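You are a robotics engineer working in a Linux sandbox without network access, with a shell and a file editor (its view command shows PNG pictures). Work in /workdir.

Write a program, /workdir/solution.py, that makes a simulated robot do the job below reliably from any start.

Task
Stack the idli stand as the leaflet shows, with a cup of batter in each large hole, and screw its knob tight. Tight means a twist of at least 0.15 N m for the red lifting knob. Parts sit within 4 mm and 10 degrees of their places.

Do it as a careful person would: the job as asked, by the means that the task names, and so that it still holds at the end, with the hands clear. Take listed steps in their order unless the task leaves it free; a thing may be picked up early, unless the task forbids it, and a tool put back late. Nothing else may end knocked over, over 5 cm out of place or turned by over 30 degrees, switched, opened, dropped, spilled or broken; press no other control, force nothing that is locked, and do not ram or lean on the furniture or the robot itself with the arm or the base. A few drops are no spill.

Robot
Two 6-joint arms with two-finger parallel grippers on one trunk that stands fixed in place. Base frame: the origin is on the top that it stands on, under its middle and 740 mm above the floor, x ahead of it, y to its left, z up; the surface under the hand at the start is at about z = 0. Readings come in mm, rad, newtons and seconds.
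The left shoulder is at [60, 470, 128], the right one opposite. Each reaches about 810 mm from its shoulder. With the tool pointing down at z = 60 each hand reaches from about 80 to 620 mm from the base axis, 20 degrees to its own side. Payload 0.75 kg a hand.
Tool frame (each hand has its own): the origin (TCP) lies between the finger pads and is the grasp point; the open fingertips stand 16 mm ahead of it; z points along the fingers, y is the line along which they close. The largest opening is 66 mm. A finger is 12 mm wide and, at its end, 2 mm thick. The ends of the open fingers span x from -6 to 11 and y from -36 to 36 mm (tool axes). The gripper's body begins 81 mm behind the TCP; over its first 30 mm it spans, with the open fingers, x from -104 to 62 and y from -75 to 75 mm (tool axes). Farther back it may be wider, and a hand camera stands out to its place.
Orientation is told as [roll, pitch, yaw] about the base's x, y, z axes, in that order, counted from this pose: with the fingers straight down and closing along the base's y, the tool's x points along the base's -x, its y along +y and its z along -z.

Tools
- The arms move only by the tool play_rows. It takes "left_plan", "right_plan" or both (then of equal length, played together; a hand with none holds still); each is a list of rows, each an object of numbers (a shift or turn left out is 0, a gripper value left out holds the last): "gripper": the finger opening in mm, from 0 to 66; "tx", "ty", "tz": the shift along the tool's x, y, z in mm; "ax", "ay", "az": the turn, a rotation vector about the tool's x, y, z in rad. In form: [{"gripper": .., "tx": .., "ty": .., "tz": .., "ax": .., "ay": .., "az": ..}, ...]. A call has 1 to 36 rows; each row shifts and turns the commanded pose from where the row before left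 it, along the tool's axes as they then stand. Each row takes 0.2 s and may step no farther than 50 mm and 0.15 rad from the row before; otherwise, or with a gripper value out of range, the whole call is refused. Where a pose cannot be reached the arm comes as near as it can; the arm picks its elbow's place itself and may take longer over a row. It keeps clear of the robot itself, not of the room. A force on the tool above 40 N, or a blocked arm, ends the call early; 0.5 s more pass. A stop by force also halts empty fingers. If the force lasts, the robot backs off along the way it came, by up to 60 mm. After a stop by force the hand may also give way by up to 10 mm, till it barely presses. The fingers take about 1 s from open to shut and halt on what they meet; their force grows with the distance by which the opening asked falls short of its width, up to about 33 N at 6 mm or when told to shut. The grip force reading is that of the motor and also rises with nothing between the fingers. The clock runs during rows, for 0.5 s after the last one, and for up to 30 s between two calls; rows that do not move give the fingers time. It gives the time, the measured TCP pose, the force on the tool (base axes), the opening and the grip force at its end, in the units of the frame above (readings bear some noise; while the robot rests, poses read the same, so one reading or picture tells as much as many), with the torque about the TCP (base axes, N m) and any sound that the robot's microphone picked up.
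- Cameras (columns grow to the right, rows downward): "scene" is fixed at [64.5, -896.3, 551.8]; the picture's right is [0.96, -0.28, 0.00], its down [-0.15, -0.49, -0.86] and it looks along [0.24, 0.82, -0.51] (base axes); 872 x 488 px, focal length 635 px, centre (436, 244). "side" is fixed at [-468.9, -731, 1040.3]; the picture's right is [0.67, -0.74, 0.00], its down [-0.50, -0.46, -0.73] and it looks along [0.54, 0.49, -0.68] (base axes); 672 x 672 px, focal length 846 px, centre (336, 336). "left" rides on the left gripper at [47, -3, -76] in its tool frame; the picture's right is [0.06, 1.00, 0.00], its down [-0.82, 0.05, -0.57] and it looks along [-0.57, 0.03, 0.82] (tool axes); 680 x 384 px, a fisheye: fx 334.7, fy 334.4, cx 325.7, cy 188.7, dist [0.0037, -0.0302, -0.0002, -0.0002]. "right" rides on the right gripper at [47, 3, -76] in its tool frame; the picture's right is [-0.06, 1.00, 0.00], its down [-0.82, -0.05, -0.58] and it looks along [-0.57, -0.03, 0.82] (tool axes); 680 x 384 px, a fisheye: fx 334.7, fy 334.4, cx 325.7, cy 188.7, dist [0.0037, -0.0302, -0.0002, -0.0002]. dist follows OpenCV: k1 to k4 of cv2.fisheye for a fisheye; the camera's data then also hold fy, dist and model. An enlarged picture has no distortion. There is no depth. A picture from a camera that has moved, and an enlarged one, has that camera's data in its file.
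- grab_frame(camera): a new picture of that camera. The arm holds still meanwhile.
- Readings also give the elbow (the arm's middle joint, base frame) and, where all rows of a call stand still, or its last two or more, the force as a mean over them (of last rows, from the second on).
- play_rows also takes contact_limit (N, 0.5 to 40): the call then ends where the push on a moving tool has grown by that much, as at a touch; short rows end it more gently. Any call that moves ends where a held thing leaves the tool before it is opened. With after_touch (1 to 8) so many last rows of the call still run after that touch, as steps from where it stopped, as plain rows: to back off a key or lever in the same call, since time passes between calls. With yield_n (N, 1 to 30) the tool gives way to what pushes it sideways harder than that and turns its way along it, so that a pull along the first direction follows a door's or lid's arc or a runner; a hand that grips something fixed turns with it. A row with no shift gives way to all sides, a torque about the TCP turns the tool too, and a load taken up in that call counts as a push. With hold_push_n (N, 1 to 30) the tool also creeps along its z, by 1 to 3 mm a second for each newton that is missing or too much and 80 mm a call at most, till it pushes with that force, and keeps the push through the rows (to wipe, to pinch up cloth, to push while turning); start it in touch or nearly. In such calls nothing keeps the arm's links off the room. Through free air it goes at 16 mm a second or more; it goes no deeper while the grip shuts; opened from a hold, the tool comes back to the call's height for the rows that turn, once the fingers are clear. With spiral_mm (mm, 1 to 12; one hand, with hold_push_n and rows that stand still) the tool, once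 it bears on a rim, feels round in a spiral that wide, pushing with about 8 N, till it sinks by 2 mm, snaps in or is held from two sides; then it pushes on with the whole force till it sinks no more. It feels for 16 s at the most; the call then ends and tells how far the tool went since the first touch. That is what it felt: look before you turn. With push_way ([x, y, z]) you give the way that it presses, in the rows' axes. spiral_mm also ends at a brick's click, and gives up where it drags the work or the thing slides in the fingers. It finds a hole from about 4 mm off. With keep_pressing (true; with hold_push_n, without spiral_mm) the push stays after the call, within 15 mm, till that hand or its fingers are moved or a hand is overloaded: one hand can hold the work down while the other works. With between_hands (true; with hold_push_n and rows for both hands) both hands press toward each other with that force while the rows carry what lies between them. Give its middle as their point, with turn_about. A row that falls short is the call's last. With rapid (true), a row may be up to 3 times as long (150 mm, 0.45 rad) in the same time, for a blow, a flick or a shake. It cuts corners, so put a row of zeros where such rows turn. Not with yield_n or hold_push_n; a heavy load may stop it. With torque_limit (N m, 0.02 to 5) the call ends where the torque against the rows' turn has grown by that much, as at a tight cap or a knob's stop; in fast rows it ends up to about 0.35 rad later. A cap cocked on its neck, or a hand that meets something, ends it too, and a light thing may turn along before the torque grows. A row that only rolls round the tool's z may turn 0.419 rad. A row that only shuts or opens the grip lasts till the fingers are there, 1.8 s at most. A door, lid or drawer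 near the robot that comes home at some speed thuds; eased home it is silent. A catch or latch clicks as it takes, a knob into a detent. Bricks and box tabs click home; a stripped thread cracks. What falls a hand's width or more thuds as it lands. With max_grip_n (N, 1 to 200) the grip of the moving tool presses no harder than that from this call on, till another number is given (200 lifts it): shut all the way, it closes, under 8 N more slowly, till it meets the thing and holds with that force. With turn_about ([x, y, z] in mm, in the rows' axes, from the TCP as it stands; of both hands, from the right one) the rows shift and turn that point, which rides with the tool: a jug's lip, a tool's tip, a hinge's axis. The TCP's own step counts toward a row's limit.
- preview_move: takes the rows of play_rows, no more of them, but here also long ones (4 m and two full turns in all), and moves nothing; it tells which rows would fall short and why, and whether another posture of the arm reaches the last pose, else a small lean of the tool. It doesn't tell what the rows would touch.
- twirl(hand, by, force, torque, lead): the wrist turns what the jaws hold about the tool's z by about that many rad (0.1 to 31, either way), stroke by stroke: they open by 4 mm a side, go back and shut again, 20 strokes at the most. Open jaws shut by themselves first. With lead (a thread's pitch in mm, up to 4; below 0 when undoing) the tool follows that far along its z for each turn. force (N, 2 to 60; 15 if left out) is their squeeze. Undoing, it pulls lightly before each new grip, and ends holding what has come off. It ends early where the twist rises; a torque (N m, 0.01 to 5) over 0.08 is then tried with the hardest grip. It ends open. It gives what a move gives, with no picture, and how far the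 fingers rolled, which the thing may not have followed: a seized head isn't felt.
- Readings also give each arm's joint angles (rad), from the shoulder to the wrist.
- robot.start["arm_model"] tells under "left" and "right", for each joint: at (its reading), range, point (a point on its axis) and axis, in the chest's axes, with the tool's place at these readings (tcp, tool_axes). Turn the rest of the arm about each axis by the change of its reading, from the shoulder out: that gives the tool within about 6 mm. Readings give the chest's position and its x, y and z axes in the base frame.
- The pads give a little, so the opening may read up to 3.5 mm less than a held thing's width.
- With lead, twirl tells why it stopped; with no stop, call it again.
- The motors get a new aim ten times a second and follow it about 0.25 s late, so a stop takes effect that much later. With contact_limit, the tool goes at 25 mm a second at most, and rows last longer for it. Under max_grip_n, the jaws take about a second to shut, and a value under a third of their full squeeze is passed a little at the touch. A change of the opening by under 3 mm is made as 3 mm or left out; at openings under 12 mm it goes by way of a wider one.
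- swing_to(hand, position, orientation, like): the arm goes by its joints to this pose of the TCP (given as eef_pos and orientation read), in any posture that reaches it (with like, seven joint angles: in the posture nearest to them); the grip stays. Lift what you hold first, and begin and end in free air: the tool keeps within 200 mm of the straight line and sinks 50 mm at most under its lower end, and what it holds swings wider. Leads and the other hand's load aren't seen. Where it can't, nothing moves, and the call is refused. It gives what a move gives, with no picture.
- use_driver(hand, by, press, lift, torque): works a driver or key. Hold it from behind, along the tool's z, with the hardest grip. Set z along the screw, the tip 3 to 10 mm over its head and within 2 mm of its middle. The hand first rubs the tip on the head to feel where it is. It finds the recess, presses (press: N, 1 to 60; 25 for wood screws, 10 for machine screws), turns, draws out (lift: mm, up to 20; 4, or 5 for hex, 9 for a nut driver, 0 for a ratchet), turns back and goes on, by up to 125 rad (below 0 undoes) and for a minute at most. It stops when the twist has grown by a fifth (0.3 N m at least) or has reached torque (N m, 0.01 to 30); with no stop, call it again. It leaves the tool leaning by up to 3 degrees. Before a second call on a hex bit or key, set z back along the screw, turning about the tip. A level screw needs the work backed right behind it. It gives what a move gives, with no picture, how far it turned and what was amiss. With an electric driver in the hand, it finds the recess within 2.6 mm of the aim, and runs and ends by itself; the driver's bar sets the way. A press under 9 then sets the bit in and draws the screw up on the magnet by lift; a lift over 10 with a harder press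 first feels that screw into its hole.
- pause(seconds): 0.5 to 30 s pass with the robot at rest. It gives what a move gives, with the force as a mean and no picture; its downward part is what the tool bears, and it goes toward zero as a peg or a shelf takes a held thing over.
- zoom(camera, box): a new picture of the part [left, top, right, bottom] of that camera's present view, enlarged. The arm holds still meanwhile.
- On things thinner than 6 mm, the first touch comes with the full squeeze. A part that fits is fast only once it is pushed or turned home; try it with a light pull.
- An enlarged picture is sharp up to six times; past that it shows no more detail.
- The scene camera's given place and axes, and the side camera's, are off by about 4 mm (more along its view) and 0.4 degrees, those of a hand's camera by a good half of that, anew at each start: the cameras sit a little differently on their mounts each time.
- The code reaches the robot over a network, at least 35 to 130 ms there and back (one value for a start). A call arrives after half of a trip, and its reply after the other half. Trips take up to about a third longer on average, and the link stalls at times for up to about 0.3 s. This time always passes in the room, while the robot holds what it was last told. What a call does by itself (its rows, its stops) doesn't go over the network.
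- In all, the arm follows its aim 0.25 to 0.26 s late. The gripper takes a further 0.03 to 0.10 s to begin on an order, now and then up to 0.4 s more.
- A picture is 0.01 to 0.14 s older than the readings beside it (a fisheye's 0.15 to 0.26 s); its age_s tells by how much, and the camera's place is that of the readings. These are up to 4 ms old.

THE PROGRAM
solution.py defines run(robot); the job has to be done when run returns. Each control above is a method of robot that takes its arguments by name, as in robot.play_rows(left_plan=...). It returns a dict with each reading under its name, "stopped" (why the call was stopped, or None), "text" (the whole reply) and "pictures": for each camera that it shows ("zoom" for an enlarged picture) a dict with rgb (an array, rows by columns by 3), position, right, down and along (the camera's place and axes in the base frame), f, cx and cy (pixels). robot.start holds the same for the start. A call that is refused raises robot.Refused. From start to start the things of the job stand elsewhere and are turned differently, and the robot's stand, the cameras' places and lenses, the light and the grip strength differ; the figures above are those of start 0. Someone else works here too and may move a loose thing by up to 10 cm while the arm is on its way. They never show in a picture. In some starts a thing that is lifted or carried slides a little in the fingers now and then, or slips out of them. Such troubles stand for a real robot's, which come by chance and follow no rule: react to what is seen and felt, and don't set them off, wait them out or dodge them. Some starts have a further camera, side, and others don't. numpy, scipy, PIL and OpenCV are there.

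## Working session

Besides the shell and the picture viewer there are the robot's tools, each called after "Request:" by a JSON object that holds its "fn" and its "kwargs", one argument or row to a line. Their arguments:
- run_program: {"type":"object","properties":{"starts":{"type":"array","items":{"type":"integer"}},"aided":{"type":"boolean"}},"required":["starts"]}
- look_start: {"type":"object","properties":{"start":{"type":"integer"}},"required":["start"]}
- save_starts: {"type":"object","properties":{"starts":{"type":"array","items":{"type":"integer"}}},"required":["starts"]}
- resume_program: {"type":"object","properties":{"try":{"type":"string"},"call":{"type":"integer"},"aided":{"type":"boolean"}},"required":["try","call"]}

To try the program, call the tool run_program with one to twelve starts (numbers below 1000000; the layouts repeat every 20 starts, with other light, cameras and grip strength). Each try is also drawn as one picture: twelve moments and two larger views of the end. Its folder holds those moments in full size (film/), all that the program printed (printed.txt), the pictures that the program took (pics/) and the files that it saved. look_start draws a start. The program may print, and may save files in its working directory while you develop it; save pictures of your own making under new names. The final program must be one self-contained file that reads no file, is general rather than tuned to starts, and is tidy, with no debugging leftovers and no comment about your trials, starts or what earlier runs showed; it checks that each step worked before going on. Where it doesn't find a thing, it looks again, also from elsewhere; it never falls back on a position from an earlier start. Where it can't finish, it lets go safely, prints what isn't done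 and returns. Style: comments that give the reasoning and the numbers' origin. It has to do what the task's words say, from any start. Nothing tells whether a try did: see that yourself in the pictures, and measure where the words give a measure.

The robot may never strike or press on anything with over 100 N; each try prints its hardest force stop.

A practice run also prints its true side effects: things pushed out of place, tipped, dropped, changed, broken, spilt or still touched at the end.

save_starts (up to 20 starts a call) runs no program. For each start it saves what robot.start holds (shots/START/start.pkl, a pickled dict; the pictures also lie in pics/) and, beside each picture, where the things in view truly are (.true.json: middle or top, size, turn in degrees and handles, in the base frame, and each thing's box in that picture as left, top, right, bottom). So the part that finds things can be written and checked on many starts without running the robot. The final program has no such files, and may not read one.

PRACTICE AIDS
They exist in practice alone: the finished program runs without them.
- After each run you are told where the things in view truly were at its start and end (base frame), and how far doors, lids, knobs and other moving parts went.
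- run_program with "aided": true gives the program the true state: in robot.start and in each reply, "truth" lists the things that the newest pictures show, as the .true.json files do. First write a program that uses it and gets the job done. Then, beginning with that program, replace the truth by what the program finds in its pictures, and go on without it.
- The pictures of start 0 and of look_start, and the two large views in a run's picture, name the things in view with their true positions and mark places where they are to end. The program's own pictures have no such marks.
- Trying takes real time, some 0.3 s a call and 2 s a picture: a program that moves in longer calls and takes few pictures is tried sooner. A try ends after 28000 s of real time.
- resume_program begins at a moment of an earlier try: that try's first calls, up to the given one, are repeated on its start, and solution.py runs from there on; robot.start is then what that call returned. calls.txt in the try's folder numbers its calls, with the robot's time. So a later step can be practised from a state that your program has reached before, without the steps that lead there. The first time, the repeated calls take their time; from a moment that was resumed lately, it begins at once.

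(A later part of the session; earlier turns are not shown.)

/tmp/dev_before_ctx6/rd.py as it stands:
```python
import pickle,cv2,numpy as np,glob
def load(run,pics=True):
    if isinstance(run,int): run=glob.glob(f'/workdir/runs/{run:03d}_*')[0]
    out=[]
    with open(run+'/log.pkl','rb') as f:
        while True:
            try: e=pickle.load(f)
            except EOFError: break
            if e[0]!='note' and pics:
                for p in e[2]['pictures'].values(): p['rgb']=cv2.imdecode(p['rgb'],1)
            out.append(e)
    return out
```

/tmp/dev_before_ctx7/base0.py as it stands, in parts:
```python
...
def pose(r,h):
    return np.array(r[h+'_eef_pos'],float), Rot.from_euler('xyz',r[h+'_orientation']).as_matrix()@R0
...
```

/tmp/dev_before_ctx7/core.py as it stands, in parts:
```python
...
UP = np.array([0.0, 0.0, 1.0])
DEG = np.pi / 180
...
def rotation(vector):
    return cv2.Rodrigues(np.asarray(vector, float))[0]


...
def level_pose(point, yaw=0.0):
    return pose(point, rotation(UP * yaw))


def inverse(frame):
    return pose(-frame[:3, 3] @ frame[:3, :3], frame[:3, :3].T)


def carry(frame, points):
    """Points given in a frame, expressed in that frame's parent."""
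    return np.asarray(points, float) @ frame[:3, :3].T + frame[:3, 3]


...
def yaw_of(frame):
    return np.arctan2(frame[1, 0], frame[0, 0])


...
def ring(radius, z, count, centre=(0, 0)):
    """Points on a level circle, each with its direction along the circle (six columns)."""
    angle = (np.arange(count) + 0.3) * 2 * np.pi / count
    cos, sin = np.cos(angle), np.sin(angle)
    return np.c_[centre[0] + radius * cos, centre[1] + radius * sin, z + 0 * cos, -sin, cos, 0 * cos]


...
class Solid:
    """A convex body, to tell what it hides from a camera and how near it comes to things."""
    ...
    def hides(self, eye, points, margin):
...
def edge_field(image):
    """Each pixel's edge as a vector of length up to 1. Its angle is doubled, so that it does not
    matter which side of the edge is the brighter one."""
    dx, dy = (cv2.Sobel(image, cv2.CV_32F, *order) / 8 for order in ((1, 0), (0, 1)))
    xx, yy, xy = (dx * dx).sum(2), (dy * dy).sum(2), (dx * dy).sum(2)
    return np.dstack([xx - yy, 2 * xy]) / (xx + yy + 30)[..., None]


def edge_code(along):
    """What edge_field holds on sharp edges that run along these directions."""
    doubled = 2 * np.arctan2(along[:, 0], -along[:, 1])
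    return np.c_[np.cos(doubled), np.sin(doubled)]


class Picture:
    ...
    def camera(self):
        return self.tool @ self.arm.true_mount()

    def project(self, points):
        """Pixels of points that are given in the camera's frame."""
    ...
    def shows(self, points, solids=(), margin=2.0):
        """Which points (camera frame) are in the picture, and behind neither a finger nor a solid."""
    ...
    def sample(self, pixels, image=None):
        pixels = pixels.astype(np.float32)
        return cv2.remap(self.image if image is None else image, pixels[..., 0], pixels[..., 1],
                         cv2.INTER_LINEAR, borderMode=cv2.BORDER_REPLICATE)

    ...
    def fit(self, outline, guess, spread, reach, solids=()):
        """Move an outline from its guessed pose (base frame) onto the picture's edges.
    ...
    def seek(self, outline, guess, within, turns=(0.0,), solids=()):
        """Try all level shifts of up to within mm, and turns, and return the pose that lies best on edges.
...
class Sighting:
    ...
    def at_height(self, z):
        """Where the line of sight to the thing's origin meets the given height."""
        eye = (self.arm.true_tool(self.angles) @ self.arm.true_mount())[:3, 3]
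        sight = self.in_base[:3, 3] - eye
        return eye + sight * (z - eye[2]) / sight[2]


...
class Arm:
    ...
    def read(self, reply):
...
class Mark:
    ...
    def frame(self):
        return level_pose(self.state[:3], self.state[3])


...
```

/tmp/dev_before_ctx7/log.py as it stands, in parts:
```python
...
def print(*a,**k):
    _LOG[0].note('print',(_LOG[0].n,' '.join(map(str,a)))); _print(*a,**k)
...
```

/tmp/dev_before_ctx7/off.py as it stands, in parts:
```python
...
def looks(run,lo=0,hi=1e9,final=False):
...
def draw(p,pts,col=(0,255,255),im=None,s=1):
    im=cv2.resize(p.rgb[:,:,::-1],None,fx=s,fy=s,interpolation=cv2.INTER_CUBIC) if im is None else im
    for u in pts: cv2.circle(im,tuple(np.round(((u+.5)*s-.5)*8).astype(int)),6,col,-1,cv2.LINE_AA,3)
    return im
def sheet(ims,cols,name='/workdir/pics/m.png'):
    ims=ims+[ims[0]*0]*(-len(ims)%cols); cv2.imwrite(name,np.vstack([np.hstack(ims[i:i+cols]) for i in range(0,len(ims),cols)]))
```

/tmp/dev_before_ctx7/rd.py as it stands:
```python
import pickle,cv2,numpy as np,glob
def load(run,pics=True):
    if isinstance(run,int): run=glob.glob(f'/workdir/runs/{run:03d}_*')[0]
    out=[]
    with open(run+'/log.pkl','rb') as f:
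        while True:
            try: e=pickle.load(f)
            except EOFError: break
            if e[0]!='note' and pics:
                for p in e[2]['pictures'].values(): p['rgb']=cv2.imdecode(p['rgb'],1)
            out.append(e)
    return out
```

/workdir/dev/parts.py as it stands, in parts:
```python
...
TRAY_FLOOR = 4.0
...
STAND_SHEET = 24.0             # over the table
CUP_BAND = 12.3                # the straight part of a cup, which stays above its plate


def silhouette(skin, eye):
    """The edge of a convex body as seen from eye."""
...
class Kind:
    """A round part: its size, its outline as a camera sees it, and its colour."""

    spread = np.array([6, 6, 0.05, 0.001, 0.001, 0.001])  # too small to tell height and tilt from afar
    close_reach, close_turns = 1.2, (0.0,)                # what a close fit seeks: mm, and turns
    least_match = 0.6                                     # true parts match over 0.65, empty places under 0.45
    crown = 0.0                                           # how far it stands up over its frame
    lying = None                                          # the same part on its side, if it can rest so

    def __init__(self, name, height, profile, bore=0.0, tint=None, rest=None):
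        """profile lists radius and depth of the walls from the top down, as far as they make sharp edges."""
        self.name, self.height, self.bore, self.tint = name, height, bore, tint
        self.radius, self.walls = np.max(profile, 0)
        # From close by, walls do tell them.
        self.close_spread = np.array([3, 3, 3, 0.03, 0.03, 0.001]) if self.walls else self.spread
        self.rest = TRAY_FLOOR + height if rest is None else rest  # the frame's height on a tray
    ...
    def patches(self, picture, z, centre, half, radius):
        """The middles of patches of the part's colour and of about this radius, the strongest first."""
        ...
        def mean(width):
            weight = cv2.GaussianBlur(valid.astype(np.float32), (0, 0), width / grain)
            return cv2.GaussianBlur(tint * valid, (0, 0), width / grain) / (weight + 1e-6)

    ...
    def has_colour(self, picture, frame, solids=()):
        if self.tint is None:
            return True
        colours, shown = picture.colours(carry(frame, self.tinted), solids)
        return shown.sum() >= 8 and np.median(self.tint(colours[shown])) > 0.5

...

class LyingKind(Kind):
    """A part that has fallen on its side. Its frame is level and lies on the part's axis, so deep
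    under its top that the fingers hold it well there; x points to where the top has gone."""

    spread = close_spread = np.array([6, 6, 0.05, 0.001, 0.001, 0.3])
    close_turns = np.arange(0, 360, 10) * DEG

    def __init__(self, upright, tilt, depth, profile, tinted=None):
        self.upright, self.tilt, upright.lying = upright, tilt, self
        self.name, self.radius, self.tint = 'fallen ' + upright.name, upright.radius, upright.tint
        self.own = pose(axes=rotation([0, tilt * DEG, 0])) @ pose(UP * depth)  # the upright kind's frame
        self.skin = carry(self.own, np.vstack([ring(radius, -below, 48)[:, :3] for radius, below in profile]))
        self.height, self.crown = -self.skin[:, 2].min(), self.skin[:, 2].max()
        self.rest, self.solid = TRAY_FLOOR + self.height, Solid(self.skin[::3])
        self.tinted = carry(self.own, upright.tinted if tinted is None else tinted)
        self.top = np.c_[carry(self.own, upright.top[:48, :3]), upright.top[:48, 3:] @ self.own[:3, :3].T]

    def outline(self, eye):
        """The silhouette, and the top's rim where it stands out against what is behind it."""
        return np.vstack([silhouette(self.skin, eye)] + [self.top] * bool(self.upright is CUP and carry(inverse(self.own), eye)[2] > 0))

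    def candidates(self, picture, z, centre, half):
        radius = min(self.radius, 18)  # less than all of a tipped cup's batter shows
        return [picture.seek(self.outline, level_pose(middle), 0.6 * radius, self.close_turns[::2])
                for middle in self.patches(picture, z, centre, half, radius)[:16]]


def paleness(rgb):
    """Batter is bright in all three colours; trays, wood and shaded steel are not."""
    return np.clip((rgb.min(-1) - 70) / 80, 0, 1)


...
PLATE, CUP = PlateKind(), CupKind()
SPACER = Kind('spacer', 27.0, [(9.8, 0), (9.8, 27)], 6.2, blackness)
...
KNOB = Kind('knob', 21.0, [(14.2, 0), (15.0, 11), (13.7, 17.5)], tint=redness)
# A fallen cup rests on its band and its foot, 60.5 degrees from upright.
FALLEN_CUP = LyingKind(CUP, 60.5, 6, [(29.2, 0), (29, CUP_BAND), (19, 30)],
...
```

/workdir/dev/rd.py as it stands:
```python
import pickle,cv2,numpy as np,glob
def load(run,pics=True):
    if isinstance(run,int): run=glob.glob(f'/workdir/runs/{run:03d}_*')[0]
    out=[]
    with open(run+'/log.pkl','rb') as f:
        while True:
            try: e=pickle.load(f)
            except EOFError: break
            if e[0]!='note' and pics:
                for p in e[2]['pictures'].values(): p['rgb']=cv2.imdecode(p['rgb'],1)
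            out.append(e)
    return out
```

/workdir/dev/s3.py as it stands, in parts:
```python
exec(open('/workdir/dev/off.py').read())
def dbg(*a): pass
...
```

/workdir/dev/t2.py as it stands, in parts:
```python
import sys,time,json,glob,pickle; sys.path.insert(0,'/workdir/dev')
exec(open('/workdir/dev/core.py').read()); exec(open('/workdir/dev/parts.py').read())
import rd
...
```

View /workdir/pics/m.png

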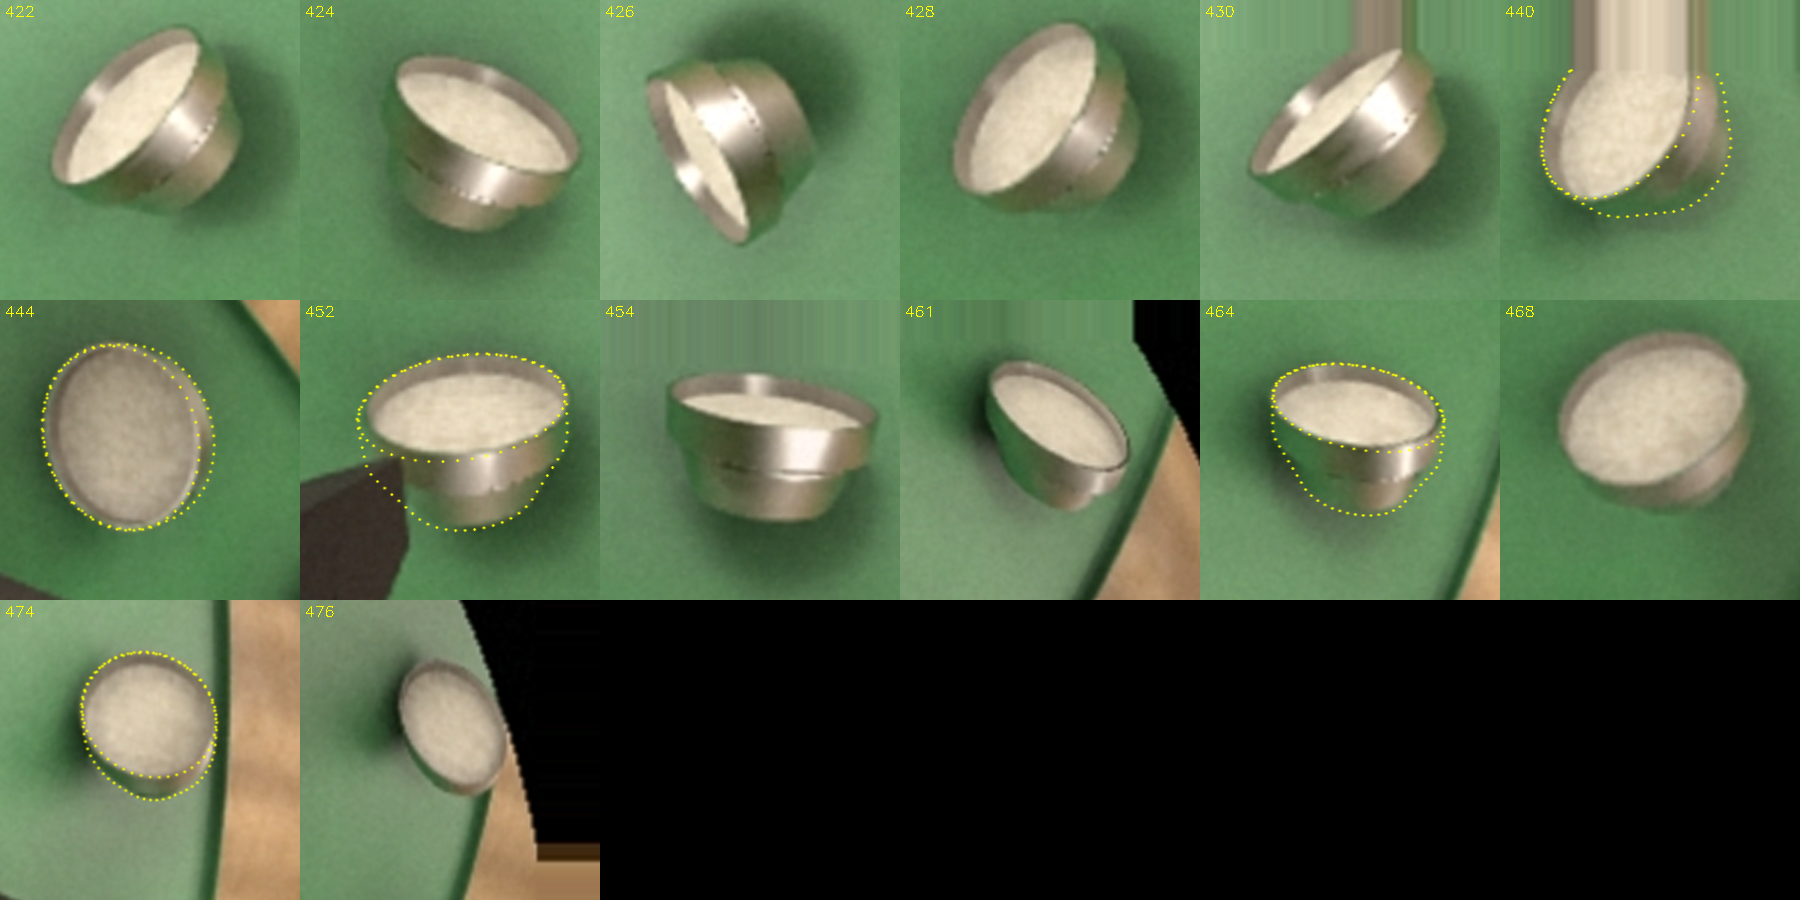

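```bash
cd /workdir && python3 - <<'E'
s=open('dev/parts.py').read()
old=s[s.index("class LyingKind"):s.index("def paleness")]
new='''class FallenKind(Kind):
    """A part that lies on its side. Its frame is level and lies on the part's axis, so deep under
    its top that the fingers hold it well there; x points to where the top has gone."""

    spread = close_spread = np.array([6, 6, 0.05, 0.001, 0.001, 0.3])
    close_turns = np.arange(0, 360, 10) * DEG

    def __init__(self, upright, tilt, depth, profiles):
        """profiles lists the part's convex pieces; tilt is in degrees."""
        self.upright, self.tilt, upright.fallen = upright, tilt, self
        self.name, self.radius, self.tint = 'fallen ' + upright.name, upright.radius, upright.tint
        self.own = pose(axes=rotation([0, tilt * DEG, 0])) @ pose(UP * depth)  # the upright kind's frame
        self.skins = [carry(self.own, np.vstack([ring(radius, -below, 48)[:, :3] for radius, below in profile]))
                      for profile in profiles]
        self.pieces, skin = [Solid(skin[::2]) for skin in self.skins], np.vstack(self.skins)
        self.height, self.crown, self.solid = -skin[:, 2].min(), skin[:, 2].max(), Solid(skin[::3])
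        self.rest, self.tinted = TRAY_FLOOR + self.height, carry(self.own, upright.tinted)

    def outline(self, eye):
        edges = [silhouette(skin, eye) for skin in self.skins]
        for own, other in itertools.permutations(range(len(edges)), 2):
            behind = eye + 2 * (edges[own][:, :3] - eye)
            edges[own] = edges[own][~self.pieces[other].hides(eye, behind, 0)]
        return np.vstack(edges)

    def candidates(self, picture, z, centre, half):
        radius = min(self.radius, 16)  # less than all of a fallen cup's batter shows
        return [picture.seek(self.outline, level_pose(middle), 0.7 * radius, self.close_turns[::2])
                for middle in self.patches(picture, z, centre, half, radius)[:16]]


class FallenCupKind(FallenKind):
    """It rests on its band and its foot, 60.5 degrees from upright; the batter stays in it."""

    least_match = 0.45

    def __init__(self):
        super().__init__(CUP, 60.5, 6, [[(29, 0), (29, CUP_BAND)], [(24, CUP_BAND), (19, CUP.height)]])
        self.tinted = carry(self.own, np.vstack([ring(radius, -BATTER, 8, (14, 0))[:, :3] for radius in (4, 8)]))

    def outline(self, eye):
        """The walls mirror the tray; the near side of the rim and the far side of the batter stand out best."""
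        inside = carry(inverse(self.own), eye)
        edges = np.vstack([ring(28.3, 0, 64), ring(27.5, -BATTER, 64)])
        edges = edges[(edges[:, :2] @ inside[:2] > 0) == (edges[:, 2] == 0)][:64 * (inside[2] > 0)]
        return np.vstack([super().outline(eye), np.c_[carry(self.own, edges[:, :3]), edges[:, 3:] @ self.own[:3, :3].T]])


'''
s=s.replace(old,new).replace("    lying = None                                          # the same","    fallen = None                                         # the same")
s=s[:s.index("# A fallen cup rests on its band")]+'''FALLEN_CUP = FallenCupKind()
FALLEN_SPACER = FallenKind(SPACER, 90, 13.5, [[(9.8, 0), (9.8, 27)]])
FALLEN_KNOB = FallenKind(KNOB, 90, 9, [[(14.2, 0), (15.0, 11), (13.7, 17.5)], [(8, 17.5), (8, 21)]])
'''
s=s.replace("CUP_BAND = 12.3                # the straight part of a cup, which stays above its plate\n","CUP_BAND = 12.3                # the straight part of a cup, which stays above its plate\nBATTER = 5.0                   # under a cup's rim\n")
open('dev/parts.py','w').write(s)
E
cat > dev/s4.py <<'E'
exec(open('/workdir/dev/off.py').read())
def dbg(*a): pass
run,kind,lo,hi=sys.argv[1],globals()[sys.argv[2]],int(sys.argv[3]),int(sys.argv[4])
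x,y,yaw=eval(sys.argv[5]); ims=[]
for p in looks(run,lo,hi):
    if p.fisheye is None: continue
    P=np.array((x,y,kind.rest)); c=carry(inverse(p.camera),P[None])
    if not p.shows(c)[0]: continue
    s=p.fit(kind.outline,level_pose(P,yaw*DEG),kind.spread,4)
    C=[g for g in kind.candidates(p,kind.rest,p.camera[:3,3],260) if np.linalg.norm(g[:3,3]-P)<30]
    print(p.n,s and (s.at_height(kind.rest)[:2].round(1).tolist(),round(yaw_of(s.in_base)/DEG),round(s.match,2),kind.has_colour(p,s.in_base)),[(g[:2,3].round().tolist(),round(yaw_of(g)/DEG)) for g in C])
    u=p.project(c)[0]; im=draw(p,[],s=3)
    if s: draw(p,p.project(carry(s.frame,kind.outline(inverse(s.frame)[:3,3])[:,:3])),im=im,s=3)
    im=cv2.getRectSubPix(im,(300,300),tuple((u*3).astype(float))); cv2.putText(im,f'{p.n}',(4,16),0,.5,(0,255,255),1); ims.append(im)
sheet(ims[:18],6)
E
python3 dev/s4.py 017_start26 FALLEN_CUP 420 484 "(306,442,-132)"
```

```text
422 ([306.3, 441.2], -134, np.float64(0.62), np.True_) [([306.0, 437.0], -140)]
424 ([306.2, 441.3], -134, np.float64(0.67), np.True_) [([306.0, 438.0], -140)]
426 ([306.0, 441.1], -134, np.float64(0.62), np.True_) [([305.0, 437.0], -140)]
428 ([306.4, 441.5], -136, np.float64(0.63), np.True_) [([307.0, 437.0], -140)]
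430 ([306.1, 441.9], -135, np.float64(0.59), np.True_) [([306.0, 439.0], -140)]
440 ([305.3, 441.4], -133, np.float64(0.66), np.True_) [([306.0, 442.0], -140)]
442 ([306.4, 442.0], -134, np.float64(0.75), np.True_) [([306.0, 443.0], -140)]
444 ([305.9, 440.4], -122, np.float64(0.8), np.True_) [([306.0, 441.0], -140)]
452 ([308.1, 440.1], -128, np.float64(0.74), np.True_) [([307.0, 437.0], -140)]
454 ([306.2, 441.2], -134, np.float64(0.56), np.True_) [([312.0, 440.0], 0)]
461 ([305.8, 442.6], -134, np.float64(0.82), np.True_) [([306.0, 439.0], -140)]
464 ([306.0, 440.7], -134, np.float64(0.69), np.True_) [([305.0, 442.0], -140), ([303.0, 445.0], -140)]
468 ([305.9, 442.0], -136, np.float64(0.6), np.True_) [([306.0, 440.0], -140)]
474 ([305.6, 442.3], -134, np.float64(0.83), np.True_) [([304.0, 442.0], -140)]
480 ([306.5, 442.2], -134, np.float64(0.66), np.True_) [([306.0, 438.0], -140)]
482 ([306.2, 441.5], -134, np.float64(0.67), np.True_) [([307.0, 437.0], -140)]
484 ([305.8, 441.1], -135, np.float64(0.6), np.True_) [([305.0, 439.0], -120)]
```

View /workdir/pics/m.png

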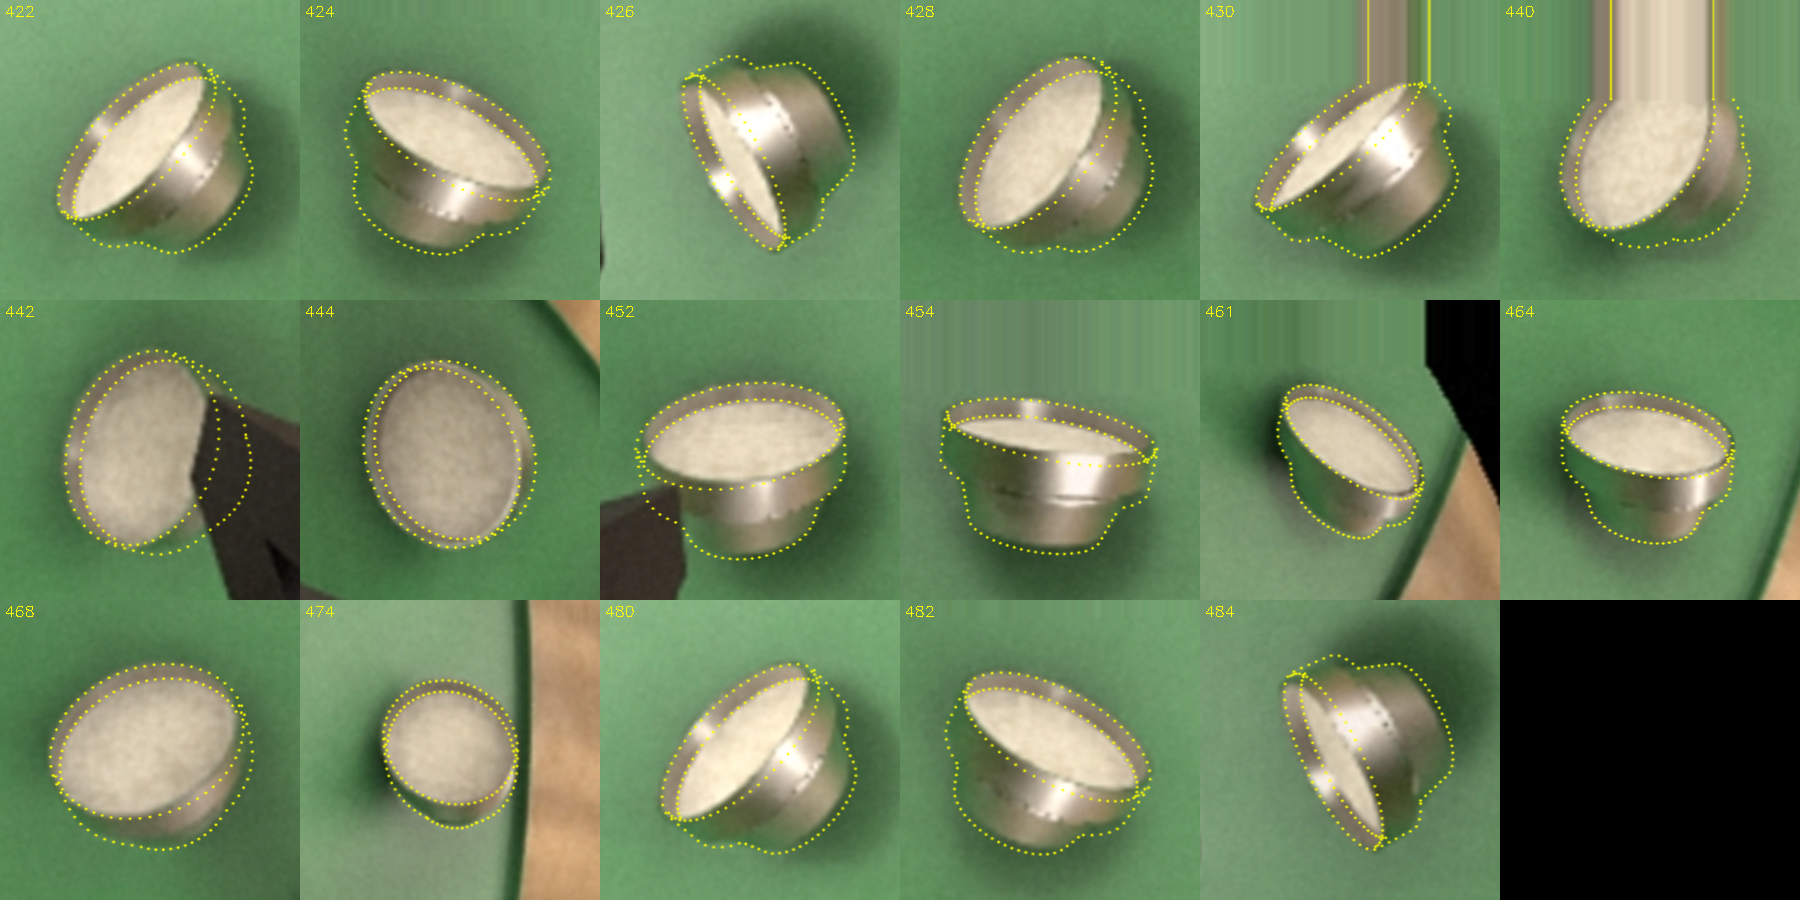

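```bash
cd /workdir && cat > dev/s5.py <<'E'
exec(open('/workdir/dev/off.py').read())
def dbg(*a): pass
from scipy.optimize import minimize
P=[p for p in looks('017_start26',420,540) if p.fisheye is not None and p.shows(carry(inverse(p.camera),np.array([[306,441,32.]])))[0]]
P=P[:16]; F=[edge_field(p.image) for p in P]
def make(v):
    tilt,rb,hb,r1,r2,bat,h,rt=v
    k=FallenCupKind.__new__(FallenCupKind); globals()['BATTER']=bat
    FallenKind.__init__(k,CUP,tilt,6,[[(rt,0),(rb,hb)],[(r1,hb),(r2,h)]]); return k
def score(v):
    k=make(v); t=0
    for p,f in zip(P,F):
        s=p.fit(k.outline,level_pose([306,441.5,k.rest],-134*DEG),k.spread,1.5)
        if not s: continue
        m=k.outline(inverse(s.frame)[:3,3]); m=m[p.shows(carry(s.frame,m[:,:3]))]; X=carry(s.frame,m[:,:3]); px=p.project(X)
        al=p.project(X+.05*m[:,3:]@s.frame[:3,:3].T)-px
        t+=(p.sample(px[None],f)[0]*edge_code(al)).sum(1).mean()
    return -t/len(P)
v=np.array([60.5,29,12.3,24,19,5,30,29.]); st=np.array([3,1,1,1,1,1,1,.5]); best=score(v); print(best)
for r in range(4):
    for i in range(len(v)):
        for sg in (1,-1):
            while True:
                w=v.copy(); w[i]+=sg*st[i]; s=score(w)
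                if s<best-1e-4: v,best=w,s
                else: break
    print(v,round(best,3),make(v).rest); st*=.6
E
time python3 dev/s5.py
```

```text
-0.517062941330543
[63.5 28.  12.3 26.  18.   6.  30.  28.5] -0.72 31.849889412576143
[63.5 28.  12.3 26.6 18.6  6.  30.  28.5] -0.725 31.849889412576143
[63.5 28.  12.3 26.6 18.6  6.  30.  28.5] -0.725 31.849889412576143
[63.5  28.   12.3  26.6  18.6   6.22 30.   28.5 ] -0.725 31.849889412576143
real	0m14.084s
user	0m14.042s
sys	0m0.216s
```

```bash
cd /workdir && python3 - <<'E'
s=open('dev/parts.py').read()
s=s.replace("super().__init__(CUP, 60.5, 6, [[(29, 0), (29, CUP_BAND)], [(24, CUP_BAND), (19, CUP.height)]])","super().__init__(CUP, 63, BATTER, [[(28.5, 0), (28, CUP_BAND)], [(25.5, CUP_BAND), (18.6, CUP.height)]])")
s=s.replace("60.5 degrees from upright","63 degrees from upright").replace("BATTER = 5.0 ","BATTER = 6.0 ")
open('dev/parts.py','w').write(s)
E
python3 dev/s3.py 017_start26 FALLEN_CUP 420 476 | sed 's/np.float64//g'
```

```text
422 1.7 [([306.0, 439.0], -132, (0.95))]
424 1.5 [([306.0, 440.0], -131, (0.93))]
426 1.4 [([306.0, 439.0], -131, (0.86))]
428 1.6 [([306.0, 439.0], -131, (0.96))]
430 1.6 [([306.0, 440.0], -132, (0.93))]
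432 1.8 []
434 1.5 []
436 1.5 []
438 1.2 [([442.0, 475.0], -97, (0.73))]
440 1.4 [([306.0, 441.0], -132, (0.95))]
442 1.3 [([306.0, 441.0], -131, (0.87))]
444 1.4 [([305.0, 441.0], -134, (0.73))]
446 1.5 [([442.0, 479.0], 51, (0.81))]
448 1.7 [([82.0, 6.0], 142, (0.71)), ([79.0, -34.0], 180, (0.73))]
450 1.7 []
452 1.5 [([307.0, 440.0], -131, (0.92))]
454 1.4 []
456 1.7 []
458 1.7 [([443.0, 476.0], -45, (0.8))]
461 1.3 [([305.0, 442.0], -132, (0.95))]
464 1.5 [([305.0, 441.0], -132, (0.93))]
466 1.3 [([306.0, 441.0], -132, (0.91))]
468 1.4 [([306.0, 440.0], -131, (0.89))]
470 1.5 []
472 1.5 []
474 1.9 [([306.0, 442.0], -132, (0.86))]
476 1.5 []
```

```bash
cd /workdir && ls shots/0/pics | head -20; python3 - <<'E'
import json,glob
for f in sorted(glob.glob('/workdir/shots/0/pics/*side*.true.json'))[:1]:
    d=json.load(open(f))
    d=d if isinstance(d,list) else d.get('things',d)
    for t in d: print({k:v for k,v in t.items() if k!='box'})
E
```

```text
000_left.json
000_left.png
000_left.true.json
000_right.json
000_right.png
000_right.true.json
000_scene.json
000_scene.png
000_scene.true.json
000_side.json
000_side.png
000_side.true.json
{'name': 'idli stand base', 'centre': [398.0, 4.0, 82.0], 'size': [176.0, 176.0, 164.0], 'yaw': -93.0, 'tilt': 0, 'foot_top_z': [0.0, 164.0]}
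{'name': 'idli cup', 'centre': [244.0, 471.0, 19.0], 'size': [58.0, 58.0, 30.0], 'yaw': -91.0, 'tilt': 0, 'foot_top_z': [4.0, 34.0]}
{'name': 'idli cup', 'centre': [243.0, 379.0, 19.0], 'size': [58.0, 58.0, 30.0], 'yaw': -91.0, 'tilt': 0, 'foot_top_z': [4.0, 34.0]}
{'name': 'idli cup', 'centre': [241.0, 287.0, 19.0], 'size': [58.0, 58.0, 30.0], 'yaw': -91.0, 'tilt': 0, 'foot_top_z': [4.0, 34.0]}
{'name': 'idli cup', 'centre': [240.0, 195.0, 19.0], 'size': [58.0, 58.0, 30.0], 'yaw': -91.0, 'tilt': 0, 'foot_top_z': [4.0, 34.0]}
{'name': 'black spacer', 'centre': [248.0, -154.0, 18.0], 'size': [20.0, 19.0, 27.0], 'yaw': -89.0, 'tilt': 0, 'foot_top_z': [4.0, 31.0]}
{'name': 'holed idli plate', 'centre': [422.0, -210.0, 13.0], 'size': [176.0, 176.0, 17.0], 'yaw': -89.0, 'tilt': 0, 'foot_top_z': [4.0, 21.0]}
{'name': 'idli cup', 'centre': [349.0, 469.0, 19.0], 'size': [58.0, 58.0, 30.0], 'yaw': -91.0, 'tilt': 0, 'foot_top_z': [4.0, 34.0]}
{'name': 'idli cup', 'centre': [348.0, 378.0, 19.0], 'size': [58.0, 58.0, 30.0], 'yaw': -91.0, 'tilt': 0, 'foot_top_z': [4.0, 34.0]}
{'name': 'idli cup', 'centre': [346.0, 286.0, 19.0], 'size': [58.0, 58.0, 30.0], 'yaw': -91.0, 'tilt': 0, 'foot_top_z': [4.0, 34.0]}
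{'name': 'idli cup', 'centre': [345.0, 194.0, 19.0], 'size': [58.0, 58.0, 30.0], 'yaw': -91.0, 'tilt': 0, 'foot_top_z': [4.0, 34.0]}
{'name': 'black spacer', 'centre': [249.0, -209.0, 18.0], 'size': [20.0, 19.0, 27.0], 'yaw': -89.0, 'tilt': 0, 'foot_top_z': [4.0, 31.0]}
{'name': 'holed idli plate', 'centre': [290.0, -400.0, 13.0], 'size': [176.0, 176.0, 17.0], 'yaw': -89.0, 'tilt': 0, 'foot_top_z': [4.0, 21.0]}
{'name': 'idli cup', 'centre': [454.0, 468.0, 19.0], 'size': [58.0, 58.0, 30.0], 'yaw': -91.0, 'tilt': 0, 'foot_top_z': [4.0, 34.0]}
{'name': 'idli cup', 'centre': [453.0, 376.0, 19.0], 'size': [58.0, 58.0, 30.0], 'yaw': -91.0, 'tilt': 0, 'foot_top_z': [4.0, 34.0]}
{'name': 'idli cup', 'centre': [451.0, 284.0, 19.0], 'size': [58.0, 58.0, 30.0], 'yaw': -91.0, 'tilt': 0, 'foot_top_z': [4.0, 34.0]}
```

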